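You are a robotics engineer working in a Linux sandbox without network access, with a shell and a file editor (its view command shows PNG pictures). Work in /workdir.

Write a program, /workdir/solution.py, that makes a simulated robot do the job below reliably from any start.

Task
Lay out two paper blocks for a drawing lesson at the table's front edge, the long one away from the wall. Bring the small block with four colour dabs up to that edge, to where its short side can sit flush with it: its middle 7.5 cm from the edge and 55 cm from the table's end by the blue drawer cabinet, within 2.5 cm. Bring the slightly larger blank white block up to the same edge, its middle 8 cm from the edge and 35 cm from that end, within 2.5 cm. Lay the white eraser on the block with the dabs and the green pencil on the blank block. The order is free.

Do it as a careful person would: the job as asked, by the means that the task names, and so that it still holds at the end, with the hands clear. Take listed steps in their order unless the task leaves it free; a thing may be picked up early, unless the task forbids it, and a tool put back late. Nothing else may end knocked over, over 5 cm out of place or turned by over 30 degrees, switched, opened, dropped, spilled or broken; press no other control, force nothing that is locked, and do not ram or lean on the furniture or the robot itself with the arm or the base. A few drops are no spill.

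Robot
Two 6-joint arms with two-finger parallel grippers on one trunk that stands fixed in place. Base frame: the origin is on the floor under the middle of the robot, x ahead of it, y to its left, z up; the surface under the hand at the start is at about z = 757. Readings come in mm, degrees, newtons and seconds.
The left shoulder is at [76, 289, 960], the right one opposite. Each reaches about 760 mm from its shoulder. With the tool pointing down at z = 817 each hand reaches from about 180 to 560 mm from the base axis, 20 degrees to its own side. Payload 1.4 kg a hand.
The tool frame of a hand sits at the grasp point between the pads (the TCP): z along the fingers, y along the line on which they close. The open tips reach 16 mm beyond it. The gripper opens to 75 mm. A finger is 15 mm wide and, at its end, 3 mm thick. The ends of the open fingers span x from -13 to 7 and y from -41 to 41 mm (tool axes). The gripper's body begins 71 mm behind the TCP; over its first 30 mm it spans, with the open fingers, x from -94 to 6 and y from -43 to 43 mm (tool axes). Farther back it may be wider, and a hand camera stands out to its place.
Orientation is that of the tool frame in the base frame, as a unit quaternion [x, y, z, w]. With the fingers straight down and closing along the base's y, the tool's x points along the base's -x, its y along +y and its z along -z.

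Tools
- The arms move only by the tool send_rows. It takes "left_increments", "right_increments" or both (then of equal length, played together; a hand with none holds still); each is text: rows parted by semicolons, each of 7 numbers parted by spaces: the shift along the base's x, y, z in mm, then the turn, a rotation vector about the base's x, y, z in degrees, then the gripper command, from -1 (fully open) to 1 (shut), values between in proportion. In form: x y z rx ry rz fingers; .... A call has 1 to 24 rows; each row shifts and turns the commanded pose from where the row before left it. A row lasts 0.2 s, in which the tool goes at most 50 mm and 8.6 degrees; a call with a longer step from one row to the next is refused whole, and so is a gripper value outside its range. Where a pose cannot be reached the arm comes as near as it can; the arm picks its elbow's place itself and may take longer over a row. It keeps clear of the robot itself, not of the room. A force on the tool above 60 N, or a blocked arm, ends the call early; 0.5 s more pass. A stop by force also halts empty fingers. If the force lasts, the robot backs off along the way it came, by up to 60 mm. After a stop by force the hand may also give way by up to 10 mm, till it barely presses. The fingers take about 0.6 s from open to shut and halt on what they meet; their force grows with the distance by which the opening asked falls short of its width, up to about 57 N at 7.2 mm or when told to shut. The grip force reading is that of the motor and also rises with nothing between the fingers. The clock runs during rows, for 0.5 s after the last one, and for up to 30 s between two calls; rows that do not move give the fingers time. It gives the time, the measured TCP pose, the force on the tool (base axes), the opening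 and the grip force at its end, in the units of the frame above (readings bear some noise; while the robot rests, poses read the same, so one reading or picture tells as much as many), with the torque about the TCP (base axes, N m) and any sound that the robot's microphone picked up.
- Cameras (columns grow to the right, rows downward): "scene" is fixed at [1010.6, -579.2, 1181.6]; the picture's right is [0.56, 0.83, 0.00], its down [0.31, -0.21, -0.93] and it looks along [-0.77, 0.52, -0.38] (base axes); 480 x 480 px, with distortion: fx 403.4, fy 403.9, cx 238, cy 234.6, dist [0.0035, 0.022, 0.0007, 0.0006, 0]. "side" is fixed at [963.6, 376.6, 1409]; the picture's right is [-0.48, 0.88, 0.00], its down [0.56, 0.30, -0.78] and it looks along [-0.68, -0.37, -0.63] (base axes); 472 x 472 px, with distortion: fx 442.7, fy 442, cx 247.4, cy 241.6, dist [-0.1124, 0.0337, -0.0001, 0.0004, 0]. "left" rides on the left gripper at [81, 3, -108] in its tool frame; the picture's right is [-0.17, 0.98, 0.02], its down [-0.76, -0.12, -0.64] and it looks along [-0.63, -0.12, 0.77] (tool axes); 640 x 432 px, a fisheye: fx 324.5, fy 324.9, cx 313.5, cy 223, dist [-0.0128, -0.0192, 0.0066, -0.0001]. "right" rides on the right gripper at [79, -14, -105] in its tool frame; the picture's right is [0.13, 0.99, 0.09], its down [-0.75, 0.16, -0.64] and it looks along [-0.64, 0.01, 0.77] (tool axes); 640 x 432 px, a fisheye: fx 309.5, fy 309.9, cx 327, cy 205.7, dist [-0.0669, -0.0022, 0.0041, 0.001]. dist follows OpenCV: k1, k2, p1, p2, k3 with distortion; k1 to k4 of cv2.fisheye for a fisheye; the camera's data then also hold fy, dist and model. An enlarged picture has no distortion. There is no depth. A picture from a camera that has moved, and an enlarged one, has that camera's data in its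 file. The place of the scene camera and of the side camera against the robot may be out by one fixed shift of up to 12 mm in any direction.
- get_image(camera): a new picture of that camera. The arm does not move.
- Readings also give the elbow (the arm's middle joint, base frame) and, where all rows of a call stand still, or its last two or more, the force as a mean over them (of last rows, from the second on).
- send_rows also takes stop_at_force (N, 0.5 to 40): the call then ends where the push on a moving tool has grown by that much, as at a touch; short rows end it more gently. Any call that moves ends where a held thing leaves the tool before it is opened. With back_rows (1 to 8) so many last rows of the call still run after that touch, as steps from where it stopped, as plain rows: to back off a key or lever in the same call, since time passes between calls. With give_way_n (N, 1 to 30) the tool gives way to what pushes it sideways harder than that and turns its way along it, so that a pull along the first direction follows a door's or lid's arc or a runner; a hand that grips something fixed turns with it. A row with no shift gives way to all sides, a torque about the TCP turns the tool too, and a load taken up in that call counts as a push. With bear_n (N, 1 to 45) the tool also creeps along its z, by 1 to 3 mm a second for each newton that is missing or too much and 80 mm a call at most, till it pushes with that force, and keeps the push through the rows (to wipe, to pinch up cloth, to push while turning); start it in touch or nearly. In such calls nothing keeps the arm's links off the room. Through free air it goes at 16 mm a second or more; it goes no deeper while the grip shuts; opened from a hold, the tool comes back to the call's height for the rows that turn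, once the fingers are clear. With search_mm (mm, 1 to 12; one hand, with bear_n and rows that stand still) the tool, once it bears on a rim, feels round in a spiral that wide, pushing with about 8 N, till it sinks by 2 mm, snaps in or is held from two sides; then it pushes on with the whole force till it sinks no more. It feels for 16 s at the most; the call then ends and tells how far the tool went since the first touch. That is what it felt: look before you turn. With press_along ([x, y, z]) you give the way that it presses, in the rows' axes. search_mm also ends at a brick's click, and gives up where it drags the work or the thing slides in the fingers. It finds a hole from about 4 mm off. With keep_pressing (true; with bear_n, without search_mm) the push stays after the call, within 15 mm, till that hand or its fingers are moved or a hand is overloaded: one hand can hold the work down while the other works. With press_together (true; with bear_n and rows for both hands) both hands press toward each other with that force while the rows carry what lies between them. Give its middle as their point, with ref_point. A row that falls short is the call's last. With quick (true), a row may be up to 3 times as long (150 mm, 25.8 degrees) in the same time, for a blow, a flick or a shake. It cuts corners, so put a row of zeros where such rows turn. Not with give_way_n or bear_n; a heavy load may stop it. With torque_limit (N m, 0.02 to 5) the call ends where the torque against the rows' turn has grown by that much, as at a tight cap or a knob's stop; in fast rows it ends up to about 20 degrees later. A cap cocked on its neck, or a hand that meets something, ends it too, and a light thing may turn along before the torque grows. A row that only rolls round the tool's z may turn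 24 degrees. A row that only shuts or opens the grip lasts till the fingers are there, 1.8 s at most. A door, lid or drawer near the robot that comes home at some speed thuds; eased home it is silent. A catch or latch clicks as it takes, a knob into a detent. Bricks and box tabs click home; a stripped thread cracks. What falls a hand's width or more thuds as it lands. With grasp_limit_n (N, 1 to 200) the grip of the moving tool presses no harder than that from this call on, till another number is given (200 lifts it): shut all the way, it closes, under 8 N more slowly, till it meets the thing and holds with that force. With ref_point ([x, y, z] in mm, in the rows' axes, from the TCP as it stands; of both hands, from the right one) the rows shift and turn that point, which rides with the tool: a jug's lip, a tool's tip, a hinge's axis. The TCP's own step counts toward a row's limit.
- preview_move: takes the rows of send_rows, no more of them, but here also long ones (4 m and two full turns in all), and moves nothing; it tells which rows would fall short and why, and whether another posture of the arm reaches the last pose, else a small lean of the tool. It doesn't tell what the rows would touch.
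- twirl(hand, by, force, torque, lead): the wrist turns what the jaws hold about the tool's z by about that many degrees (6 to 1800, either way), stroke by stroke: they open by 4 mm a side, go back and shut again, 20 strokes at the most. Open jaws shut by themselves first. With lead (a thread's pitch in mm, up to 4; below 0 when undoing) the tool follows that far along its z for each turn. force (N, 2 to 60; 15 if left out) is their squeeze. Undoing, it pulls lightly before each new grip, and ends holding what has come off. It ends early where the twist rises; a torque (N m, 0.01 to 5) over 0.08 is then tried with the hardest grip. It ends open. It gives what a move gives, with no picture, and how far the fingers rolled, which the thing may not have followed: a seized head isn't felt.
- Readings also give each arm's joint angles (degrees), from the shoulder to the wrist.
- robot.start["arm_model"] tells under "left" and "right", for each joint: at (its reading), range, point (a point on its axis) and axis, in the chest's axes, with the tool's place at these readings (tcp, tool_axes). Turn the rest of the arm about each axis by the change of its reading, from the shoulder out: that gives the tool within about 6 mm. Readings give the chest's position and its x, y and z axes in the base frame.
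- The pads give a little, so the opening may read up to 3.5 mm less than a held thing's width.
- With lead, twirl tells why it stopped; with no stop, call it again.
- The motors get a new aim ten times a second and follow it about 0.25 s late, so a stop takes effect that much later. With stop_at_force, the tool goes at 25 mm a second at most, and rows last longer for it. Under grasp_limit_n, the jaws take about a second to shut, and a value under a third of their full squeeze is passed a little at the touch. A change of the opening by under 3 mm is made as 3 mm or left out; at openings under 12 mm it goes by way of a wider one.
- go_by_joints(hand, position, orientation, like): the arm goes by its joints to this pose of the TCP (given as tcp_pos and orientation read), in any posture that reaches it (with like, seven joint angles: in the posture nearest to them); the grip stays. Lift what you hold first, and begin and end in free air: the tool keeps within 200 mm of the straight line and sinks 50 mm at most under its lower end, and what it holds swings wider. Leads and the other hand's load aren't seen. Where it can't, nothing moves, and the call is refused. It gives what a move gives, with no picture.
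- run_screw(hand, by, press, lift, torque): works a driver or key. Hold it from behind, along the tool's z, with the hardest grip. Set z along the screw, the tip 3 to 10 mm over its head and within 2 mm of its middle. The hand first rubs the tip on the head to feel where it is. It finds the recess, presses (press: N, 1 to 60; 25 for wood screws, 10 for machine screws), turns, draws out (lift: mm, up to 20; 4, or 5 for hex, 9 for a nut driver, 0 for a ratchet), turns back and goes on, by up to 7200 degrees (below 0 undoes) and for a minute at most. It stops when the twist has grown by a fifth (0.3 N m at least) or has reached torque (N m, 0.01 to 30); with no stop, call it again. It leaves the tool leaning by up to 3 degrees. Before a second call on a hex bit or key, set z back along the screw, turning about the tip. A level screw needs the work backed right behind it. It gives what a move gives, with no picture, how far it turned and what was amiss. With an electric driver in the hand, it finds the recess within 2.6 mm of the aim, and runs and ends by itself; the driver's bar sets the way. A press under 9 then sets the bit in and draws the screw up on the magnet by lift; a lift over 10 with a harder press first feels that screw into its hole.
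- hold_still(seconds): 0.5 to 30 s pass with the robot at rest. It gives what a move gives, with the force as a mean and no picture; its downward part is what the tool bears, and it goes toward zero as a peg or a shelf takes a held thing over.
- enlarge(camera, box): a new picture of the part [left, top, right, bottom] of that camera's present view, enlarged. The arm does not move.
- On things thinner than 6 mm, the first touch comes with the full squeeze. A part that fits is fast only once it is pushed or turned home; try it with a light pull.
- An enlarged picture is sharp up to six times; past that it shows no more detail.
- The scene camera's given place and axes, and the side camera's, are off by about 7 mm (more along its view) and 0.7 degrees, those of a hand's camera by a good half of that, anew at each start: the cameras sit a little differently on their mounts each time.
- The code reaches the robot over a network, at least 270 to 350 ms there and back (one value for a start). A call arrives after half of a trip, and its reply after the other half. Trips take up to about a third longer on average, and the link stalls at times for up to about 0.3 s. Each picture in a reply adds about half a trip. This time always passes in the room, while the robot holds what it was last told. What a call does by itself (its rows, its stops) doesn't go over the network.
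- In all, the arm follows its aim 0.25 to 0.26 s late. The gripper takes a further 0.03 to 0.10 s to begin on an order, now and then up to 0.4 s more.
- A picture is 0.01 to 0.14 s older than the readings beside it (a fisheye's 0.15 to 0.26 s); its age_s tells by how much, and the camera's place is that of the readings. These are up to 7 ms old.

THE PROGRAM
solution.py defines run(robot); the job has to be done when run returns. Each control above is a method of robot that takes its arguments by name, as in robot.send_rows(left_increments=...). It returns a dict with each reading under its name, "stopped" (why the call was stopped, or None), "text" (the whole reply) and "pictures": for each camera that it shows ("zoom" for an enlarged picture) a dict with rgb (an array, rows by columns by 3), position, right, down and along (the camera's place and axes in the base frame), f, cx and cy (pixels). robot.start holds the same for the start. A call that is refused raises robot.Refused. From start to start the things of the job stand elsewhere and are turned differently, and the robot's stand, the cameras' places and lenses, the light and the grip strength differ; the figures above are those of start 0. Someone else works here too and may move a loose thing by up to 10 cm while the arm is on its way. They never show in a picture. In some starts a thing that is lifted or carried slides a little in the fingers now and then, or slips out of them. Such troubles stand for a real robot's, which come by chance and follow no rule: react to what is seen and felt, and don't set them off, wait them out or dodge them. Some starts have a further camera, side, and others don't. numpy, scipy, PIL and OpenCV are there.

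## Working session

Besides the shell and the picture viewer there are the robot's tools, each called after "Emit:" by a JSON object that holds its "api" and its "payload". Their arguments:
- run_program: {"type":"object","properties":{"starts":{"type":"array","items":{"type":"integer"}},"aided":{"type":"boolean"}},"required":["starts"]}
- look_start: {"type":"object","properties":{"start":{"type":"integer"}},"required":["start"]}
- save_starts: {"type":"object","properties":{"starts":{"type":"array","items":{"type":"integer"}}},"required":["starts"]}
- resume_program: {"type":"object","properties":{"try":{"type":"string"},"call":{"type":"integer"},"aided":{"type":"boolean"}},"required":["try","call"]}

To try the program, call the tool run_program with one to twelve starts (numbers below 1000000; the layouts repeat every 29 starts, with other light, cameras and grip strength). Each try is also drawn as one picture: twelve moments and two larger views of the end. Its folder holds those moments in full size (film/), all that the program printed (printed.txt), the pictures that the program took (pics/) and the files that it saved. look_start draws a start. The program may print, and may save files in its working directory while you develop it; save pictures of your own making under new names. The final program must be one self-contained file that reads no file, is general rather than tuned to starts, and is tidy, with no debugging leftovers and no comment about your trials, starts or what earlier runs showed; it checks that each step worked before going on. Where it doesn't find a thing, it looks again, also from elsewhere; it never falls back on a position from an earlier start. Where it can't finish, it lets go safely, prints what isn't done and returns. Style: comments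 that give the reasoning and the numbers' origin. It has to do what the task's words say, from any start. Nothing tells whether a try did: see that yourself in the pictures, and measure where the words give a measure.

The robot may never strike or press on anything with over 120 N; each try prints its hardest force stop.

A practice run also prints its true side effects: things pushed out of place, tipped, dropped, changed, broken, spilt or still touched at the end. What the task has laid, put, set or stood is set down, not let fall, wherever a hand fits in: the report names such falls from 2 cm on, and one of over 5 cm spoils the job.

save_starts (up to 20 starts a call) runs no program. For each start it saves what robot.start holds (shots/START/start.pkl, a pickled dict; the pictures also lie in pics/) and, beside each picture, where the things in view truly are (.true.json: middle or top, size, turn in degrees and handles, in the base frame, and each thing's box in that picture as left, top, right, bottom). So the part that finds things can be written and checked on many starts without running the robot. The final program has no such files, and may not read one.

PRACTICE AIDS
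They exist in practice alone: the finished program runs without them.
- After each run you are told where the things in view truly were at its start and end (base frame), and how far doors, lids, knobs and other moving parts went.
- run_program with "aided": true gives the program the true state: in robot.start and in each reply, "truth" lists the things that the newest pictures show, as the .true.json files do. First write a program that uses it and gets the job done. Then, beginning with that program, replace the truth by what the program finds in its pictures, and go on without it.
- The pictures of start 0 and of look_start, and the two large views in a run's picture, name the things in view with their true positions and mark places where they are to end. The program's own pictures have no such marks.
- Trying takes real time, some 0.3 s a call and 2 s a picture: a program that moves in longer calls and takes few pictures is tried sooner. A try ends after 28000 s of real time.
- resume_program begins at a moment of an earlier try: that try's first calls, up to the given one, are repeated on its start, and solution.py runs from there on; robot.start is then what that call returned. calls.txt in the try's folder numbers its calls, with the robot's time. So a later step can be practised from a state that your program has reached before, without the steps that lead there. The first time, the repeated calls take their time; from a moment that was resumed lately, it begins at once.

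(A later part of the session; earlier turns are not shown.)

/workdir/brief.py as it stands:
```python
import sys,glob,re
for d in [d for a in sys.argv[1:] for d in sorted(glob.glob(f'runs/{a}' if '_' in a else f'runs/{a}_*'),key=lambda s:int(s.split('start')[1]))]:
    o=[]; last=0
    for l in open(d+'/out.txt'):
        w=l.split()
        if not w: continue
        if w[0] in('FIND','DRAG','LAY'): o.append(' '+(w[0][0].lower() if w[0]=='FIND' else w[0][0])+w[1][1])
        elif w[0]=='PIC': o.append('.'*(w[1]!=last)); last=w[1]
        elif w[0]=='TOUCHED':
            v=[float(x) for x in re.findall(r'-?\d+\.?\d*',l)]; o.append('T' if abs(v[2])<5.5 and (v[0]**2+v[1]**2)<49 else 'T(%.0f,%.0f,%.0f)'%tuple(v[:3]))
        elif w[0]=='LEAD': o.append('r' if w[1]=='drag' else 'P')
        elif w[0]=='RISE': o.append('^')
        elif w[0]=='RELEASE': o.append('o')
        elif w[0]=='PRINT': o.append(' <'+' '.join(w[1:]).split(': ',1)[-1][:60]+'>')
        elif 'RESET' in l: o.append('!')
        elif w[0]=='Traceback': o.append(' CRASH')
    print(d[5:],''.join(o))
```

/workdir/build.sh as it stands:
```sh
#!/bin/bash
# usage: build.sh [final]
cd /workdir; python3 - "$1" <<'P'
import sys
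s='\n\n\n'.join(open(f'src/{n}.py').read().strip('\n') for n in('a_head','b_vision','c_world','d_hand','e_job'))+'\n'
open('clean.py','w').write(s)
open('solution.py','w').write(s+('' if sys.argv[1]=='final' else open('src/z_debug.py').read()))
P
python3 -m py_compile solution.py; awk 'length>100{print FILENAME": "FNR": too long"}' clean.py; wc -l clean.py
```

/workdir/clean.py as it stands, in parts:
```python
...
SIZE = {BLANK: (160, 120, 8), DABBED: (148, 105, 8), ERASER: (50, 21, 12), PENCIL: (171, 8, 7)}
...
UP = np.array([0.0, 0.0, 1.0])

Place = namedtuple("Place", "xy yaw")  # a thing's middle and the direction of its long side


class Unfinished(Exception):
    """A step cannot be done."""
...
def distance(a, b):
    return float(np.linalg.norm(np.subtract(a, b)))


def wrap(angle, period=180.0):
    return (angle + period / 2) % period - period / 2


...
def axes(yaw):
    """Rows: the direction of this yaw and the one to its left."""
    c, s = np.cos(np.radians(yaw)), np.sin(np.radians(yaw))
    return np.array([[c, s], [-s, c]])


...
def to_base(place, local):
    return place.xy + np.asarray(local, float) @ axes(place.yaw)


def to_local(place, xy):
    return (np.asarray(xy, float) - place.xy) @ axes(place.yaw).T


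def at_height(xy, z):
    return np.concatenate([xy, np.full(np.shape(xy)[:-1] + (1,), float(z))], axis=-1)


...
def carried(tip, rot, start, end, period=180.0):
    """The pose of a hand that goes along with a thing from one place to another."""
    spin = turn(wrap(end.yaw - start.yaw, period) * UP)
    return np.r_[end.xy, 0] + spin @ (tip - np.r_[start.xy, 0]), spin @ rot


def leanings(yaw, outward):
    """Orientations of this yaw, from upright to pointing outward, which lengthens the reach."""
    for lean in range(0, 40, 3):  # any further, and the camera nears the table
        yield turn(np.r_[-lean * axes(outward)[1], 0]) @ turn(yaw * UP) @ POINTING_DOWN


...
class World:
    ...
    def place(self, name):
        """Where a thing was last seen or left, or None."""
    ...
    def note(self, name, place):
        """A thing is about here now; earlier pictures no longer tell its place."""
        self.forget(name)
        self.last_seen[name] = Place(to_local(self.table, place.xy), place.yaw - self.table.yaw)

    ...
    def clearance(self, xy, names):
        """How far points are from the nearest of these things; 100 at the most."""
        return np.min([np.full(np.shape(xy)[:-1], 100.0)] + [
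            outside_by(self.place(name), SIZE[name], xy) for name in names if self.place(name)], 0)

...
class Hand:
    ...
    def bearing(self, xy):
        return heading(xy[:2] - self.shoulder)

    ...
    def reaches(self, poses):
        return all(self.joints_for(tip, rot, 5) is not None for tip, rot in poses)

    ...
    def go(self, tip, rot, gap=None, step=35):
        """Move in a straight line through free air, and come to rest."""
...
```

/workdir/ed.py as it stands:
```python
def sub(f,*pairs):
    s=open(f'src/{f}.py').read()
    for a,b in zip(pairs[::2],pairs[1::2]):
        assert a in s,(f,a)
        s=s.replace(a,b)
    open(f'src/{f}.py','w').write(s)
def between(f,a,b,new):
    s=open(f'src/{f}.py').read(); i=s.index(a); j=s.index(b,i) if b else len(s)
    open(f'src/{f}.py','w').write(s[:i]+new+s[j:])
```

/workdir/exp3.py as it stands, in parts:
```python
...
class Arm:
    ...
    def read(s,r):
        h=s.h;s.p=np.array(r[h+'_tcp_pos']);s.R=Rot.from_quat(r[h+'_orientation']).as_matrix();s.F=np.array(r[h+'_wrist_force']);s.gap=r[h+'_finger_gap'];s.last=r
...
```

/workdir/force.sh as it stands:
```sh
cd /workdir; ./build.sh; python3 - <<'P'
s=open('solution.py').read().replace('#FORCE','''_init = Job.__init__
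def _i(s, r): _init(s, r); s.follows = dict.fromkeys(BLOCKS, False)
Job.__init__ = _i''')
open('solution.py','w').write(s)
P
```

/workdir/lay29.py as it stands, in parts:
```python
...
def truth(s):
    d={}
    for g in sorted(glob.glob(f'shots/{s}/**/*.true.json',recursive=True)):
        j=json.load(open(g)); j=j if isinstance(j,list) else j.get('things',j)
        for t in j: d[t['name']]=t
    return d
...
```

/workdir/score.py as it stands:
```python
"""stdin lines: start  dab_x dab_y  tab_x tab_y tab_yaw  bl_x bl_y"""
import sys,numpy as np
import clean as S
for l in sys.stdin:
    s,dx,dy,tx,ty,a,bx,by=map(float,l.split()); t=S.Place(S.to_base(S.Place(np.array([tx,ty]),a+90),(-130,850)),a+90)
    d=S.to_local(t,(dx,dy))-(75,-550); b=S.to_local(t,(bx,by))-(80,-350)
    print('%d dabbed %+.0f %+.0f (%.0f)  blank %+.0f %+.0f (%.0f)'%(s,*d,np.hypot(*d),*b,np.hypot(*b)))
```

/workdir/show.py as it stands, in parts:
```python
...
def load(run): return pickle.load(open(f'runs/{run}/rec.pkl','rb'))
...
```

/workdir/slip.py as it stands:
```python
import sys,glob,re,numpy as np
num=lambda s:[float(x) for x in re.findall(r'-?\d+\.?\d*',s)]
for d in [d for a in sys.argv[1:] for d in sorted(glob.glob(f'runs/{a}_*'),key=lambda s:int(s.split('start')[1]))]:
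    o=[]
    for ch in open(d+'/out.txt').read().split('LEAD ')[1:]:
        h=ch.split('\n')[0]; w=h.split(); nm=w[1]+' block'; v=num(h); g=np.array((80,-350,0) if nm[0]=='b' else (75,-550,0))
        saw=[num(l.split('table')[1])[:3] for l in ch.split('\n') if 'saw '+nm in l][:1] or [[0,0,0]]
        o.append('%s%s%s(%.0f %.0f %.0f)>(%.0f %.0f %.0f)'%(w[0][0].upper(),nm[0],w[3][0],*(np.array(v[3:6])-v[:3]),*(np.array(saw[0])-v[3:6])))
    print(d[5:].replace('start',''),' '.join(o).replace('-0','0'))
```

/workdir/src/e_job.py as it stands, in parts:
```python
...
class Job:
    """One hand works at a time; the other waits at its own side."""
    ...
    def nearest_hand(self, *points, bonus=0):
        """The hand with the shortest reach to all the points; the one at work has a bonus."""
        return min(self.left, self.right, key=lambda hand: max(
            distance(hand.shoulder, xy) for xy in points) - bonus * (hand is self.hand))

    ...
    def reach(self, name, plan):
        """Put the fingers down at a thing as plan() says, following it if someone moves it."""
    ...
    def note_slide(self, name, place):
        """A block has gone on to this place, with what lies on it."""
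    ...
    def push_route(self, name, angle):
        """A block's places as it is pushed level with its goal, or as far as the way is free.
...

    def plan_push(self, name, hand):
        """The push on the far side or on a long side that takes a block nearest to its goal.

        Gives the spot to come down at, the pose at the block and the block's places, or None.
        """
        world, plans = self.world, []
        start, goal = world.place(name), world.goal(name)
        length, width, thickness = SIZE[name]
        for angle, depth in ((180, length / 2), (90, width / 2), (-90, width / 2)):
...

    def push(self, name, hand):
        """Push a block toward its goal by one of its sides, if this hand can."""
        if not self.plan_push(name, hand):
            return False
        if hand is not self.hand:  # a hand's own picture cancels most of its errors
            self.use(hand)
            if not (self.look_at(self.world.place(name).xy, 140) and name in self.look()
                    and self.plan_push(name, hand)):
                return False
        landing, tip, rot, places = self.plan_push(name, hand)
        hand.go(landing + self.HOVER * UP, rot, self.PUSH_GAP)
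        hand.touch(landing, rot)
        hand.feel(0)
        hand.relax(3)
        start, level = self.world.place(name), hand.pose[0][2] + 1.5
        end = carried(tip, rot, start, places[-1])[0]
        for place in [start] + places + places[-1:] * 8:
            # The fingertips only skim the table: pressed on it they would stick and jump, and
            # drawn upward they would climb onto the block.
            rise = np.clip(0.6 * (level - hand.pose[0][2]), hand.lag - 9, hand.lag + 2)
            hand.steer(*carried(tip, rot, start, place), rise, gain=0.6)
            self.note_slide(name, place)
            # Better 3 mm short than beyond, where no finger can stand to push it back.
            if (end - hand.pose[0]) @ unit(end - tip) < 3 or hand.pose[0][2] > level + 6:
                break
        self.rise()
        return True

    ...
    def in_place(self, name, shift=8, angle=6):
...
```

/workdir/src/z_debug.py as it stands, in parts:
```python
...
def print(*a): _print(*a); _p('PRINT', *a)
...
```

```bash
cd /workdir && python3 score.py <<'E'
13 358 -118 379 -419 -96 388 80
44 380 -44 402 -342 -95 398 167
40 326 -76 385 -369 -89 330 130
20 304 -94 354 -395 -91 314 108
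21 367 -75 391 -372 -96 398 127
57 377 -120 416 -419 -94 393 77
0 326 -88 387 -388 -91 343 116
34 376 -43 407 -342 -95 396 158
E
python3 brief.py 014; python3 slip.py 014; awk '/LAY \[pencil/{f=1} f{print} /PRINT/{n++} n&&/LAY/{exit}' runs/014_start34/out.txt | cut -c1-170
```

```text
13 dabbed +3 -3 (4)  blank +7 -3 (7)
44 dabbed +7 -5 (9)  blank +2 +7 (7)
40 dabbed +1 -6 (6)  blank +4 -0 (4)
20 dabbed -0 +0 (0)  blank +1 +2 (3)
21 dabbed +0 -7 (7)  blank +5 -3 (6)
57 dabbed -5 -4 (7)  blank -8 -7 (10)
0 dabbed -11 -1 (11)  blank -3 +3 (4)
34 dabbed -2 -5 (5)  blank -5 -3 (5)
014_start0 ..... fb.TP^ fb.TP^ fb. fd.TP^ fd.TP^ fd.TP^ fd.TP^ fd.TP^ fd. fe. Le.TTo fe. fp. Lp.T.To fp. fb. fd. fe. fp.
014_start13 ..... fb.T(0,1,6)P^ fb.TP^ fb. fd.TP^ fd.TP^ fd. fe. Le.TTo fe. fp. Lp.T.To fp. fb. fd. fe. fp.
014_start20 ..... fb.T(3,-1,-6)P^ fb. fd.TP^ fd.TP^ fd. fe. Le.TTo fe. fp. Lp.T.To fp. fb.TP^ fb.TP^ fb. fd. fe. fp. fb. fd. fe. fp.
014_start21 ..... fb.T(-1,0,9)P^ fb.TP^ fb. fd.T(-3,-0,6)P^ fd.TP^ fd. fe. Le.TTo fe. fp. Lp.T.To fp. fb. fd. fe. fp.
014_start34 ..... fb.TP^ fb.TP^ fb. fd.TP^ fd.TP^ fd. fe. Le.TTo fe. fp. Lp.T(5,1,10). <the pencil is not in the jaws>^ fp. Lp.T.To fp. fb. fd. fe. fp.
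014_start40 ..... fb.TP^ fb.TP^ fb. fd.TP^ fd.TP^ fd. fe. Le.TTo fe. fp. Lp.T.To fp. fb. fd. fe. fp.
014_start44 ..... fb.T(2,-0,8)P^ fb.TP^ fb. fd.T(2,2,9)P^ fd.TP^ fd. fe. Le.TTo fe. fp. Lp.T.To fp. fb. fd.TP^ fd. fe. fp. fb. fd. fe. fp.
014_start57 ..... fb.TP^ fb.TP^ fb.TP^ fb. fd.T(6,3,6)P^ fd.TP^ fd. fe. Le.TTo fe. fp. Lp.T.To fp. fb. fd. fe. fp.
014_0 Pbl(-149 0 -4)>(-1 5 0) Pbl(0 52 0)>(1 4 0) Pdr(7 168 19)>(0 -9 -1) Pdr(-97 0 1)>(-11 -3 0) Pdr(0 13 0)>(1 -3 0) Pdr(0 3 0)>(0 -3 0) Pdr(0 2 0)>(0 -2 0)
014_13 Pbr(-105 0 0)>(6 41 1) Pbr(0 10 -1)>(-4 1 -1) Pdr(0 68 0)>(2 2 -1) Pdr(-42 0 1)>(2 -1 0)
014_20 Pbl(-83 0 0)>(-2 1 0) Pdr(-85 0 0)>(-4 -2 0) Pdr(0 85 0)>(1 -1 0) Pbl(0 8 0)>(-1 11 0) Pbl(0 -11 0)>(1 1 0)
014_21 Pbl(-130 0 0)>(1 3 0) Pbl(0 19 0)>(0 -2 0) Pdr(0 89 0)>(2 -2 0) Pdr(-89 0 0)>(-2 -3 1)
014_34 Pbl(-180 4 14)>(-2 4 0) Pbl(0 -57 0)>(-2 -3 0) Pdr(-106 0 0)>(-3 -3 1) Pdr(0 23 -1)>(1 -4 0)
014_40 Pbl(-162 -2 -10)>(1 2 0) Pbl(0 32 0)>(0 1 0) Pdr(-97 0 0)>(-2 -1 0) Pdr(0 60 0)>(2 -3 0)
014_44 Pbl(-119 0 0)>(53 0 2) Pbl(-53 0 -2)>(-1 3 0) Pdr(-137 -1 -7)>(9 4 0) Pdr(-9 0 0)>(0 1 0) Pdr(0 8 0)>(-4 -3 0)
014_57 Pbl(-119 0 0)>(-3 4 0) Pbl(0 19 0)>(-2 7 0) Pbl(0 -7 0)>(1 -6 0) Pdr(-151 0 7)>(-2 -8 1) Pdr(0 -27 0)>(-2 -5 0)
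LAY [pencil] call 182
     l t 256.6 tip [591.2 371.5 814. ] lag [-0.7 -0.2  1.3] [ 0.5 -0.2 -0.5] F [-4.6 -1.4  0.1] gap 31.9 0.0  
   PIC 183 left edges [0, 1] table (356 512 -5.3) 762.6 dq [ 0.6  0.4  0.  -2.2  0.9  2.3]
      saw pencil (597 371 85.1) table (253 -119 -89.6) 0
TOUCH [[596.8 370.9 762.6] ] call 184
     l t 258.7 tip [591.9 369.  772.7] lag [-4.5 -1.9 -9.6] [-0.   1.3 -0.5] F [11.2  2.1 -0.9] gap 31.9 0.0  
     l t 259.7 tip [595.5 370.1 772.3] lag [-3.9 -2.  -6.2] [ 0.2  1.1 -0.6] F [ 4.9  0.4 -0.3] gap 31.9 0.0  
     l t 260.7 tip [597.2 370.8 772.3] lag [-2.3 -1.3 -2.3] [ 0.3  0.7 -0.7] F [ 1.1 -0.5 -1.3] gap 31.9 0.0  
     l t 261.7 tip [599.8 371.1 772.3] lag [ 0.1 -1.   1.6] [ 0.4  0.2 -0.5] F [ 0.5 -0.4  0.9] gap 31.9 0.1  
     l t 262.7 tip [601.6 371.6 772.3] lag [ 1.8 -0.5  5.5] [ 0.4 -0.3 -0.5] F [ 0.2 -0.2  1. ] gap 31.9 0.2  
  TOUCHED [4.8 0.7 9.7] lean 9
   PIC 189 left edges [1] table (356 512 -5.3) 762.6 dq [ 0.6  0.4  0.  -2.2  0.9  2.3]
      saw pencil (599 371 84.7) table (255 -118 89.9) 0
     l t 266.5 tip [599.7 371.2 768.2] lag [ 0.1 -1.   1.4] [ 0.3 -0.1 -0.3] F [ 1.1 -0.4  0. ] gap 0.0 0.1  
PRINT pencil: the pencil is not in the jaws
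BACK_OFF [] call 191
RISE [] call 191
     l t 267.5 tip [601.1 371.8 767.2] lag [1.3 0.5 4.9] [ 0.1 -0.3 -0.1] F [ 2.  -1.   1.4] gap 0.0 0.0  
     l t 268.5 tip [599.4 370.5 767.4] lag [-0.3 -0.7 -2.8] [ 0.   0.2 -0.1] F [-2.2 -0.6 -1.7] gap 0.0 0.0  
     l t 269.5 tip [598.2 370.4 767.4] lag [-1.4 -0.8 -5.8] [-0.1  0.4 -0. ] F [ 3.4  0.5 -1.6] gap 0.0 0.0  
     l t 270.5 tip [596.7 369.9 767.4] lag [-2.8 -1.3 -8.7] [-0.1  0.8 -0.1] F [ 2.7 -0.3 -1.2] gap 0.0 0.1  
     l t 271.5 tip [594.3 369.1 767.3] lag [ -5.1  -2.1 -11.7] [-0.2  1.3 -0.1] F [ 0.  -0.2 -2.7] gap 0.0 0.1  
     l t 272.5 tip [595.4 370.1 771.3] lag [ -4.   -1.1 -10.7] [-0.2  1.2 -0. ] F [ 9.5  1.7 -2.2] gap 0.0 0.0  
     l t 273.9 tip [596.4 369.2 818.8] lag [ -3.3  -2.1 -13.1] [-0.2  1.5 -0.1] F [-5.5 -1.6 -2.4] gap 0.0 0.0  
FIND [pencil] call 198
     l t 277.3 tip [561.9 367.4 889.9] lag [-0.5  1.  -7.8] [0.  0.8 0.7] F [ 5.6  0.4 -0.4] gap 0.0 0.0  
   PIC 199 left edges [1] table (356 512 -5.3) 762.6 dq [ 0.6  0.4  0.  -2.2  0.9  2.3]
      saw pencil (602 369 85.6) table (258 -120 -89.1) 0
LAY [pencil] call 200
```

```bash
cd /workdir && cat > tl.py <<'P'
import glob,re,numpy as np,sys
num=lambda s:[float(x) for x in re.findall(r'-?\d+\.?\d*',s)]
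R=[]
for d in [d for a in sys.argv[1:] for d in sorted(glob.glob(f'runs/{a}_*'))]:
    for ch in open(d+'/out.txt').read().split('\nTOUCH ')[1:]:
        if 'TOUCHED' not in ch: continue
        b,a=ch.split('TOUCHED',1); L=[num(l) for l in b.split('\n')[1:] if ' tip ' in l]
        lag=np.array([l[6] for l in L]); z=np.array([l[3] for l in L]); fz=np.array([l[12] for l in L])
        tg=num(b.split('\n')[0]); sh=(76,289 if ' l t ' in b else -289)
        mv=[lag[i] for i in range(1,len(z)) if z[i-1]-z[i]>2.5]
        R.append((d[5:],np.hypot(tg[0]-sh[0],tg[1]-sh[1]),lag[0],max(mv) if mv else np.nan,lag[-1],num(a)[2],fz[-1],len(z)))
A=np.array([r[1:] for r in R]); np.set_printoptions(precision=1,suppress=True)
print(len(A))
for lo,hi in((0,320),(320,400),(400,480),(480,700)):
    m=(A[:,0]>=lo)&(A[:,0]<hi); print(lo,hi,m.sum())
    for k,n in((1,'lag0'),(2,'maxfree'),(3,'lagend'),(4,'above'),(5,'fz')): print('  ',n,np.nanpercentile(A[m,k],[0,5,25,50,75,95,100]))
for r in R:
    if r[4]<9: print(r[0],np.array(r[1:]))
P
python3 tl.py 009 010 011 012 013 014
```

```text
493
0 320 107
   lag0 [-5.2 -3.9  2.8  4.   4.6  6.9  8.1]
   maxfree [-0.8  3.3  4.2  4.6  5.3  8.   8.3]
   lagend [ 6.6  9.1 10.5 11.4 11.9 15.5 15.8]
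   above [-5.3 -3.9 -1.6 -0.5 -0.2  0.7  6.6]
   fz [ 3.8  4.7  5.9  6.8  8.   9.5 12.7]
320 400 173
   lag0 [-6.8 -5.4 -2.8  4.3  5.8  7.   8.4]
   maxfree [-0.6  3.   4.7  5.5  6.3  7.4  9.3]
   lagend [ 5.4  8.5 10.7 11.7 13.  14.4 16.8]
   above [-6.9 -4.5 -2.2 -0.9  0.4  5.5  7. ]
   fz [0.8 3.3 4.4 5.2 6.  7.1 8. ]
400 480 134
   lag0 [-8.7 -1.9  5.8  6.9  8.  10.9 12.7]
   maxfree [-3.   3.   6.6  7.4  8.3 10.6 12.7]
   lagend [ 1.5  7.2 12.1 13.6 15.1 16.6 20.3]
   above [-6.4 -3.6 -1.6  0.   0.7  4.1 11.7]
   fz [0.5 2.3 3.6 4.2 5.  5.6 6.4]
480 700 79
   lag0 [-9.8 -6.8  6.2  7.5  9.4 10.5 11.1]
   maxfree [-9.3  0.8  6.8  8.2  9.  11.  11.9]
   lagend [-2.9  6.5 12.6 15.  16.7 18.3 22.8]
   above [-6.3 -2.8  0.4  4.   6.3 11.4 13.6]
   fz [-0.4  1.   2.5  3.9  4.8  6.3  7.5]
009_start10 [374.9   5.2   5.5   8.5   4.5   2.6   7. ]
009_start10 [207.4   3.2   2.7   7.5  -0.5   6.9   8. ]
009_start15 [467.1   0.3  -3.    3.    3.    1.1   6. ]
009_start15 [574.8  -6.7   nan   8.   12.1   0.1   5. ]
009_start15 [575.6  -7.6   nan   7.6  11.7   2.3   5. ]
009_start15 [581.3  -6.3   nan   7.4  11.4   0.6   5. ]
009_start15 [400.2  -4.9   nan   6.3   6.2   1.6   6. ]
009_start18 [474.1   5.8   4.2   6.9   2.8   2.5   7. ]
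009_start18 [329.6   4.8   4.8   8.4   0.3   4.4   8. ]
009_start18 [326.8   3.2   3.6   7.3  -0.8   5.    8. ]
009_start6 [450.2   6.    0.2   2.9  -1.1   2.2   7. ]
010_start14 [540.1   2.4  -4.2   6.6  10.6   2.5   5. ]
010_start14 [314.6  -0.5  -0.8   6.6   6.6   5.9   6. ]
010_start14 [461.6   3.2  -0.2   7.4   7.2   5.6   6. ]
010_start14 [396.7   1.9  -0.6   7.    7.    3.9   6. ]
010_start14 [399.1  -3.4   0.7   6.7   6.6   5.4   6. ]
010_start27 [463.5  -6.3   nan   8.   11.7   3.6   5. ]
010_start8 [379.6  -6.8  -0.2   5.4   5.3   1.6   6. ]
010_start9 [556.5  -9.8   nan  -0.2   7.5   0.1   4. ]
010_start9 [308.4   3.2   3.5   8.2  -4.1   5.9   9. ]
011_start16 [386.2  -6.    0.7   6.2   6.2   1.7   6. ]
011_start24 [516.6   7.8   5.4   8.3   4.4   1.8   7. ]
011_start34 [336.2   3.8   5.    8.9  -3.1   4.8   9. ]
011_start57 [344.2  -5.9   2.    7.2  -0.9   3.7   8. ]
012_start21 [470.7   7.8   4.9   8.2   0.1   1.7   8. ]
012_start34 [336.9   4.1   4.7   8.7  -3.3   5.4   9. ]
012_start34 [524.7  -8.6  -6.7   1.5   1.6   1.7   6. ]
013_start13 [571.9  -2.2  -9.3  -2.9   5.   -0.4   4. ]
013_start13 [330.2  -1.3   4.5   8.2   0.3   3.6   8. ]
013_start15 [389.8  -5.3   0.4   6.2   6.1   0.8   6. ]
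013_start38 [357.5  -2.9   3.    8.7   0.6   3.7   8. ]
013_start41 [225.6   4.5   4.6   8.5   0.4   7.4   8. ]
013_start45 [450.   -1.4   2.    5.8  -6.3   2.5   9. ]
013_start45 [464.4  -2.7  -2.6   1.5   1.5   2.8   6. ]
013_start46 [412.7   0.3   3.9   7.7  -0.3   2.5   8. ]
013_start6 [450.2   1.8  -1.5   2.7  -1.3   0.5   7. ]
014_start20 [298.5  -2.2   2.8   8.   -0.    4.6   8. ]
014_start21 [470.2   4.    5.8   7.6  -0.4   2.3   8. ]
014_start34 [336.    3.9   3.5   8.8  -3.2   5.2   9. ]
014_start34 [527.2  -9.6   nan   5.5   9.7   1.    5. ]
014_start40 [464.2   8.1   7.2   8.    0.    2.5   8. ]
014_start44 [384.3  -5.4   3.5   8.7   4.6   4.    7. ]
```

```bash
cd /workdir && python3 - <<'P'
from ed import *
between('d_hand','            # Friction alone holds the arm back','                return\n','''            # Friction alone holds the arm back by up to 12 mm, and by 5 of them in two steps;
            # high above the surface it takes more to be sure.
            if len(lags) > 2 and lags[-1] > max(lags[-3] + 5, 12 if above < 8 else 17):
''')
P
./build.sh; sed -n '/def touch/,/def feel/p' src/d_hand.py; grep -n "LEAD\|saw blank" runs/014_start13/out.txt | head -12; awk '/TOUCHED/{f=1} f{print} /LEAD push/{exit}' runs/014_start13/out.txt | cut -c1-150;  awk '/TOUCHED/{f=1} f{print} /LEAD push/{exit}' runs/014_start44/out.txt | cut -c1-150
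```

```text
1262 clean.py
    def touch(self, tip, rot):
        """Come down until the fingertips, or what they hold, meet the surface at tip.

        The force reading is mostly friction, so the touch is told by the tool's staying behind.
        """
        self.go(tip + 20 * UP, rot, step=15)
        lags = []
        for _ in range(20):
            above = self.pose[0][2] - tip[2]
            self.steer(tip, rot, -4, 0.6 if above > 10 and len(lags) < 4 else 0)
            self.check_load()
            lags.append(self.lag)
            # Friction alone holds the arm back by up to 12 mm, and by 5 of them in two steps;
            # high above the surface it takes more to be sure.
            if len(lags) > 2 and lags[-1] > max(lags[-3] + 5, 12 if above < 8 else 17):
                return
            if above < -25:
                break
        raise Unfinished(f"the {self.side} hand met no surface")

    def feel(self, thickness):
9:      saw blank block (478 19 -7.7) table (185 -403 0.0) 4
15:      saw blank block (487 19 -6.3) table (185 -400 0.0) 4
24:      saw blank block (488 19 -6.2) table (185 -400 0.0) 4
30:      saw blank block (488 18 -6.3) table (185 -401 -0.0) 3
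36:      saw blank block (487 17 -6.3) table (185 -401 -0.0) 4
66:  LEAD push blank block right [(185 -401 -0.0) (80 -401 0.0)] 15
78:      saw blank block (393 66 -5.0) table (86 -360 1.3) 4
102:  LEAD push blank block right [(86 -360 1.3) (86 -350 0.0)] 8
115:      saw blank block (392 72 -7.5) table (82 -349 -1.0) 4
122:      saw blank block (394 73 -7.4) table (85 -350 -1.0) 4
147:  LEAD push dabbed block right [(115 -618 -0.0) (115 -550 0.0)] 9
158:      saw blank block (395 73 -7.3) table (86 -351 -0.9) 4
  TOUCHED [0.5 1.1 5.8] lean 36
     r t 43.4 tip [589.    7.5 766.1] lag [0.  0.6 4.4] [ 0.  -0.1  0.3] F [ 9.1  8.3 -0.1] gap 65.6 0.0  
     r t 44.5 tip [587.9   8.9 766.4] lag [5.5 2.2 3.7] [ 0.7 -1.1  0.1] F [ 8.1  5.9 -0.1] gap 65.6 0.1  
     r t 45.8 tip [579.1   6.7 765.8] lag [9.8 0.4 2.3] [ 0.6 -1.7  0. ] F [-3.6 -2.4  0.8] gap 65.6 0.1  
     r t 47.0 tip [565.8   6.8 765.7] lag [11.3 -1.2  1.2] [ 0.4 -1.6 -0.8] F [8.2 4.1 1.1] gap 65.6 0.0  
     r t 48.4 tip [550.7   7.6 766.1] lag [ 9.9 -2.8  0.5] [ 0.3 -1.5 -1.1] F [ 9.6  6.5 -2.7] gap 65.6 0.0  
     r t 49.6 tip [537.2  10.  765.9] lag [ 8.2 -3.2 -0.5] [-0.2 -1.3 -0.8] F [ 6.8  4.3 -1.2] gap 65.6 0.0  
     r t 50.9 tip [525.2  12.2 766. ] lag [ 6.7 -3.1 -1.4] [-0.3 -0.9 -0.6] F [ 7.9  5.4 -0.7] gap 65.6 0.1  
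     r t 52.2 tip [516.6  13.7 767.3] lag [ 8.4 -3.2 -0.8] [-0.3 -0.9 -0.7] F [ 9.6  6.2 -1.5] gap 65.6 0.1  
     r t 53.5 tip [505.4  16.  768.3] lag [ 9.2 -2.4  0. ] [-0.2 -1.1 -0.7] F [ 7.8  5.  -1.1] gap 65.6 0.0  
     r t 54.8 tip [494.7  17.8 769.7] lag [10.8 -1.4  1.8] [-0.  -1.5 -0.8] F [ 5.5  3.1 -0.9] gap 65.6 0.0  
     r t 56.1 tip [482.6  19.5 769.8] lag [11.4 -0.3  3. ] [ 0.4 -2.  -0.9] F [ 5.8  4.  -1.1] gap 65.6 0.1  
     r t 57.2 tip [480.9  19.8 769.9] lag [15.3  0.4  4.5] [ 1.  -2.4 -1.2] F [ 6.1  2.9 -0.4] gap 65.6 0.1  
     r t 58.4 tip [478.3  19.8 770.3] lag [17.2  1.2  6.2] [ 1.2 -3.1 -1.7] F [ 3.4 -0.5  0.5] gap 65.6 0.1  
     r t 59.5 tip [477.3  20.3 770.4] lag [19.1  2.4  7.9] [ 1.7 -3.5 -1.9] F [5.6 3.1 0.2] gap 65.6 0.2  
     r t 60.6 tip [476.8  20.2 770.4] lag [21.   3.4  9. ] [ 1.9 -4.2 -2.2] F [5.3 2.2 0.1] gap 65.6 0.1  
     r t 61.7 tip [475.3  20.2 770.8] lag [21.6  4.4  9.5] [ 2.1 -4.5 -2.2] F [5.1 2.7 0.9] gap 65.6 0.0  
  LEAD push blank block right [(185 -401 -0.0) (80 -401 0.0)] 15
  TOUCHED [ 1.5 -0.1  7.9] lean 27
     l t 44.5 tip [625.8 133.2 770.8] lag [ 0.  -0.9  3.8] [ 0.  -0.1 -0.1] F [ 4.  -0.5  2.1] gap 65.7 0.1  
     l t 45.6 tip [625.5 132.8 771.2] lag [ 6.8 -2.6  3.1] [-0.3 -1.4 -0.1] F [ 8.9 -3.8  0.5] gap 65.7 0.0  
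     l t 46.8 tip [616.  134.5 771.5] lag [11.4 -3.4  2.7] [-0.5 -2.7 -0.4] F [ 8.1 -1.8  0.9] gap 65.7 0.0  
     l t 48.1 tip [604.6 137.3 773.8] lag [15.5 -2.9  4.7] [-0.7 -3.2 -0.2] F [-3.3  1.9  0. ] gap 65.7 0.0  
     l t 49.3 tip [591.4 139.8 773.7] lag [18.1 -2.   5.5] [-1.  -3.9  0.2] F [ 9.2 -1.7  0.1] gap 65.7 0.1  
     l t 50.7 tip [578.9 140.4 776. ] lag [20.6 -2.1  8.7] [-1.1 -4.5  0.2] F [-1.7  0.9  1.3] gap 65.7 0.2  
     l t 51.9 tip [569.3 140.3 776.7] lag [25.6 -3.4  9.7] [-1.2 -5.5  0.3] F [ 7.9 -1.3 -0.1] gap 65.7 0.0  
     l t 53.1 tip [554.  141.7 777.6] lag [26.4 -4.1 10. ] [-1.3 -5.7  0.3] F [ 5.8 -0.7  1. ] gap 65.7 0.0  
     l t 54.5 tip [536.6 145.  777.7] lag [23.1 -3.   9.5] [-1.  -5.1  0.3] F [ 9.1 -2.6  1.4] gap 65.7 0.1  
     l t 55.8 tip [524.2 146.8 777.2] lag [21.5 -2.2  8.7] [-0.8 -4.3  0.5] F [ 6.8 -1.2  1.2] gap 65.7 0.1  
     l t 57.1 tip [513.8 146.7 777.5] lag [21.6 -2.7  9.1] [-0.8 -4.4  0.4] F [ 8.2 -2.6  1.3] gap 65.7 0.0  
     l t 58.3 tip [503.9 147.9 777.4] lag [23.  -2.9  8.8] [-0.8 -4.3  0.2] F [ 6.2 -2.2  1.3] gap 65.7 0.0  
     l t 59.4 tip [498.6 148.5 777.3] lag [23.  -2.9  8.9] [-0.7 -4.2  0.1] F [ 5.6 -1.7  1.3] gap 65.7 0.0  
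     l t 60.4 tip [495.1 148.5 777.5] lag [21.6 -3.1  9.1] [-0.8 -4.6  0.2] F [ 6.6 -0.6  1.2] gap 65.7 0.1  
  LEAD push blank block left [(199 -347 -0.1) (80 -347 0.0)] 13
```

```bash
cd /workdir && ls -t *.py | head -8; cat t10.py; head -30 t9.py
```

```text
solution.py
clean.py
tl.py
slip.py
brief.py
ef2.py
ef.py
lay29.py
import sys,pickle,glob,types,numpy as np,cv2
from replay import NM,ttable
src=open('clean.py').read()
V={'B':(0,0,1),'GB':(0,.4,.6),'RGB':(.15,.35,.5)}
M={}
for k,w in V.items():
  for fl in (0.003,0.002):
    m=types.ModuleType('m'); exec(src.replace('np.log(self.colour[..., 2] + 0.3)',f'np.log(self.colour @ np.float32({w}) + 0.3)').replace('max(0.003,',f'max({fl},'),m.__dict__); M[k,fl]=m
def one(f):
    L=pickle.load(open(f,'rb')); C=pickle.load(open(f[:-7]+'cal.pkl','rb')); out=[]; tt,_=ttable(L[1]['all'])
    for i,r in enumerate(L[1:]):
        tg=[k for k,v in NM.items() if r['tag'].endswith(v) and k!='pencil']
        if not tg or not r['tag'].startswith(('hover','press','after','laid')): continue
        n=tg[0]; h=r['hand']
        for k,S in M.items():
            tab=S.Place(*C['table']); P=S.Picture(r['pictures'][h],h,r['state']); P.position,P.axes=C['cams'][i]; xy=S.to_base(tab,S.to_local(tt,r['all'][NM[n]]['centre'][:2]))
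            F=S.find_rectangles(P,S.SIZE[n],C['z']+S.SIZE[n][2]+8*r['tag'].startswith('laid'),2. if n=='eraser' else 4.,tab)
            out.append((k,n=='eraser',r['tag'][:5]=='press',max([s for s,p in F if S.distance(p.xy,xy)<18],default=0),max([s for s,p in F if S.distance(p.xy,xy)>=18],default=0)))
    return out
if __name__=='__main__':
    from multiprocessing import Pool
    cv2.setNumThreads(1); np.set_printoptions(precision=2)
    O=sum(Pool(2,maxtasksperchild=1).map(one,sorted(glob.glob('runs/00[45]_*/log.pkl')),1),[])
    for g in ((False,False),(False,True),(True,False)):
        for k in M:
            X=np.array([o[3:] for o in O if o[0]==k and o[1:3]==g]); print(g,k,len(X),np.percentile(X[:,0],[0,5,10,25,50]),np.percentile(X[:,1],[50,90,100]))
from show import *
I=[]
for run,ids in (('004_start9',(4,5)),('004_start25',(3,6)),('005_start23',(15,)),('004_start16',(1,))):
    L=pickle.load(open(f'runs/{run}/log.pkl','rb')); C=pickle.load(open(f'runs/{run}/cal.pkl','rb')); tab=S.Place(*C['table'])
    for i in ids:
        r=L[i+1]; h=r['hand']; P=S.Picture(r['pictures'][h],h,r['state']); P.position,P.axes=C['cams'][i]; im=r['pictures'][h]['rgb'][...,::-1].copy()
        n=S.DABBED if 'postcard' in r['tag'] else S.BLANK; c=r['all']['postcard block' if n==S.DABBED else 'sketch block']['centre']
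        print(run,i,c,[(round(s,2),p.xy.round(),round(p.yaw)) for s,p in S.find_rectangles(P,S.SIZE[n],C['z']+8,4.,tab)[:2]])
        px=P.pixels(P.position+P.edge_rays@P.axes.T).round().astype(int); im[px[:,1].clip(0,431),px[:,0].clip(0,639)]=(255,0,255); I.append(im)
mont.mont(I,2,720,486)
```

```bash
cd /workdir && cat lay29.py; ls shots | head -5; ls shots/0 shots/0/pics
```

```text
import json,glob,pickle,numpy as np,clean as S
def truth(s):
    d={}
    for g in sorted(glob.glob(f'shots/{s}/**/*.true.json',recursive=True)):
        j=json.load(open(g)); j=j if isinstance(j,list) else j.get('things',j)
        for t in j: d[t['name']]=t
    return d
if __name__=='__main__':
    d=truth(20)
    for k,v in d.items():
        if 'pan' not in k: print({a:b for a,b in v.items() if a!='box'})
    st=pickle.load(open('shots/0/start.pkl','rb')); C=S.Chain(st,'left'); print(C.limits,C.points)
    for lean in range(0,60,6):
        o=[]
        for z in (752,775,820):
            rot=S.turn((0,-lean,0))@S.POINTING_DOWN
            o.append(max(x for x in range(400,850,5) if C.inverse(np.array([x,289,z])-rot@S.FINGERTIP,rot,np.zeros(6),3) is not None)-C.points[0,0])
        print(lean,np.round(o))
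0
1
10
1000
1001
shots/0:
pics
start.pkl

shots/0/pics:
000_left.json
000_left.png
000_left.true.json
000_right.json
000_right.png
000_right.true.json
000_scene.json
000_scene.png
000_scene.true.json
000_side.json
000_side.png
000_side.true.json
```

```bash
cd /workdir && export OMP_NUM_THREADS=1 OPENBLAS_NUM_THREADS=1 && cp src/e_job.py /tmp/e_job_v1.py && python3 - <<'P'
from ed import *
between('e_job','    def plan_push(self','    def push(self','''    def plan_side_push(self, name, hand, angle, gap):
        """A Push at this angle to a block's length, or None for want of room or reach."""
        world = self.world
        start, goal = world.place(name), world.goal(name)
        length, width, thickness = SIZE[name]
        course = goal.yaw + wrap(start.yaw - goal.yaw) + angle
        side = Place(start.xy - (length if angle == 180 else width) / 2 * axes(course)[0], course)
        # The fingers, 8 mm wide at their ends, come down clear of this block and the rest.
        room, back = max((min(back, world.clearance(
            to_base(side, [(-back, gap / 2), (-back, -gap / 2)]), SIZE).min()), back)
            for back in (16, 13, 10))
        places, yaw = self.push_route(name, angle), hand.bearing(side.xy)
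        if room < 8 or not places:
            return None
        if gap:
            yaw += wrap(course - yaw)
        else:  # shut fingers may lean any way and so reach farther, but the block soon veers
            places = places[:5]
        for rot in leanings(yaw, yaw):
            # Leaning over the block, they meet its top edge first.
            overhang = thickness * max(0, axes(course)[0] @ rot[:2, 2] / rot[2, 2])
            landing, tip = at_height(to_base(side, [(-overhang - back, 0), (-overhang - 5, 0)]),
                                     world.height)
            above = (self.HOVER + 15) * UP
            if hand.reaches([(landing + above, rot), carried(tip + above, rot, start, places[-1])]):
                return Push(landing, tip, rot, gap, places)
        return None

    def plan_push(self, name, hand):
        """The Push on its far side or on a long side that takes a block nearest to its goal."""
        goal = self.world.goal(name)
        for gap, angles in ((self.PUSH_GAP, (180, 90, -90)), (0, (90, -90))):
            plans = [self.plan_side_push(name, hand, angle, gap) for angle in angles]
            if any(plans):
                return min(filter(None, plans), key=lambda plan: distance(plan.places[-1].xy, goal.xy))
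        return None

''')
sub('e_job','landing, tip, rot, places = self.plan_push(name, hand)','landing, tip, rot, gap, places = self.plan_push(name, hand)','hand.go(landing + self.HOVER * UP, rot, self.PUSH_GAP)','hand.go(landing + self.HOVER * UP, rot, gap)')
sub('a_head','''of its long side
''','''of its long side
# Where the fingertips come down, their pose and gap at the block, and the block's way.
Push = namedtuple("Push", "landing tip rot gap places")
''')
P
./build.sh; cat > plansim.py <<'P'
import clean as S, numpy as np, pickle, types, sys
from lay29 import truth
NM={S.BLANK:'sketch block',S.DABBED:'postcard block',S.ERASER:'eraser',S.PENCIL:'sketching pencil'}
def job(s):
    d=truth(s); st=pickle.load(open(f'shots/{s}/start.pkl','rb'))
    J=S.Job(types.SimpleNamespace(start=st,Refused=KeyError)); W=J.world
    g=lambda t:np.array(next(v for k,v in t.items() if k in('middle','top','centre')))
    t=next(v for k,v in d.items() if 'table' in k); a=t.get('turn',t.get('yaw',t.get('turned')))
    W.fit.values[W.table_index]=np.r_[S.to_base(S.Place(g(t)[:2],a+90),(-130,850)),a+90,g(t)[2]]
    for n,k in NM.items():
        if k in d: W.note(n,S.Place(g(d[k])[:2],d[k].get('turn',d[k].get('yaw'))+90*(n in S.BLOCKS)))
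    return J
def sim(J):
    W=J.world; o=[]
    for rnd in range(2):
      for n in S.BLOCKS:
        J.hand=J.nearest_hand(W.place(n).xy,W.goal(n).xy)
        for i in range(8):
            if J.in_place(n,8,4): break
            for h in (J.hand,J.left if J.hand is J.right else J.right):
                p=J.plan_push(n,h)
                if p: break
            if not p: o.append('STUCK%s(%.0f %.0f)'%(n[0],*S.to_local(W.table,W.place(n).xy))); break
            J.hand=h; o.append('%s%s%s(%.0f %.0f)L%.0f'%(n[0],h.side[0],'' if p.gap else '*',*(S.to_local(W.table,p.places[-1].xy)-S.to_local(W.table,W.place(n).xy)),np.degrees(np.arccos(-p.rot[2,2]*.99999))))
            J.note_slide(n,p.places[-1])
    return ' '.join(o).replace('-0','0')
if __name__=='__main__':
    for s in range(29): print(s,sim(job(s)))
P
python3 -c "
from lay29 import truth
d=truth(20); print([ {a:b for a,b in v.items() if a!='box'} for k,v in d.items() if 'table' in k or 'eraser' in k])"; python3 plansim.py
```

```text
clean.py: 1095: too long
1270 clean.py
[{'name': 'painting table front', 'top': [354.0, -395.0, 752.0], 'size': [1500.0, 220.0], 'yaw': -91.0}, {'name': 'eraser', 'centre': [422.0, -360.0, 758.0], 'size': [50.0, 21.0, 12.0], 'yaw': -113.0, 'tilt': 0, 'foot_top_z': [752.0, 764.0]}]
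0 bl(-146 0)L27 bl(0 55)L0 dr(6 168)L0 dr(-95 0)L9
1 bl(-149 0)L21 bl(0 33)L0 dr(-90 0)L21
2 bl(-64 0)L0 bl(0 29)L0 dr(-95 0)L18 dr(0 14)L0
3 bl(-97 0)L9 bl(0 -42)L0 dr(-97 0)L6 dr(0 20)L0
4 bl(-116 0)L0 bl*(0 -11)L0 dl(-148 0)L21 dl(0 -20)L0
5 bl(-179 4)L36 bl(0 -53)L0 dr(-107 0)L21 dr(0 21)L0
6 bl(-152 3)L27 bl(0 10)L0 dr(-146 -4)L15 dr(0 100)L0
7 bl(-88 0)L12 bl(0 47)L0 dr(-134 0)L9 dr(0 124)L0
8 bl(-110 0)L15 bl(0 50)L0 dr(-86 0)L24 dr(0 -17)L0
9 bl(-116 0)L21 bl(0 23)L0 dr(-69 1)L33 dr(0 95)L0 dr(-103 0)L30
10 bl(-131 0)L6 bl(0 46)L0 dr(-98 0)L6 dr(0 85)L0
11 bl(-163 -2)L21 bl(0 35)L0 dr(-97 0)L3 dr(0 61)L0
12 bl(-147 0)L6 bl(0 -24)L0 dl(-143 0)L18 dl(0 -17)L0
13 bl(-105 0)L30 bl(0 51)L0 dr(0 72)L0 dr(-40 0)L0
14 bl(-165 0)L39 bl(0 142)L0 dr(-122 0)L21 dr(0 95)L0
15 bl(-121 0)L24 dr(-139 0)L30 dr(0 10)L0
16 bl(-161 7)L27 bl(0 -62)L0 dl(-110 0)L30 dl(0 -57)L0
17 bl(-156 0)L36 bl(0 142)L0 dr(0 127)L0 dr(-110 0)L33
18 bl(-154 -2)L30 dr(-141 0)L12 dr(0 55)L0
19 bl(-114 0)L18 bl(0 9)L0 dr(-142 0)L15 dr(0 10)L0
20 bl(-86 0)L0 bl(0 8)L0 dr(-86 0)L0 dr(0 82)L0
21 bl(-131 0)L30 bl(0 21)L0 dr(0 90)L0 dr(-88 0)L15
22 bl(-64 0)L6 bl(0 49)L0 dr(-83 0)L12 dr(0 66)L0
23 bl(-107 0)L0 bl(0 -10)L0 dr(-132 0)L18 dr(0 60)L0
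24 bl*(0 54)L27 bl(-173 0)L36 bl(0 22)L0 dr(-133 -1)L30 dr(0 23)L0
25 br(2 135)L39 bl(-164 0)L33 dr(-151 -1)L21 dr(0 87)L0
26 bl(-120 0)L21 bl(0 24)L0 dr(-100 0)L0 dr(0 94)L0
27 bl(-85 0)L0 bl(0 -35)L0 dr(0 85)L0 dr(-105 0)L15
28 bl(-116 0)L33 bl(0 22)L0 dr(-149 1)L30 dr(0 -36)L0
```

```bash
cd /workdir && python3 - <<'P'
from ed import *
between('e_job','        goal = self.world.goal(name)\n        for gap, angles','    def push(self','''        goal = self.world.goal(name)
        for gap, angles in ((self.PUSH_GAP, (180, 90, -90)), (0, (90, -90))):
            plans = [self.plan_side_push(name, hand, angle, gap) for angle in angles]
            if any(plans):
                return min(filter(None, plans),
                           key=lambda plan: distance(plan.places[-1].xy, goal.xy))
        return None

''')
P
bash force.sh
```

```text
1271 clean.py
```

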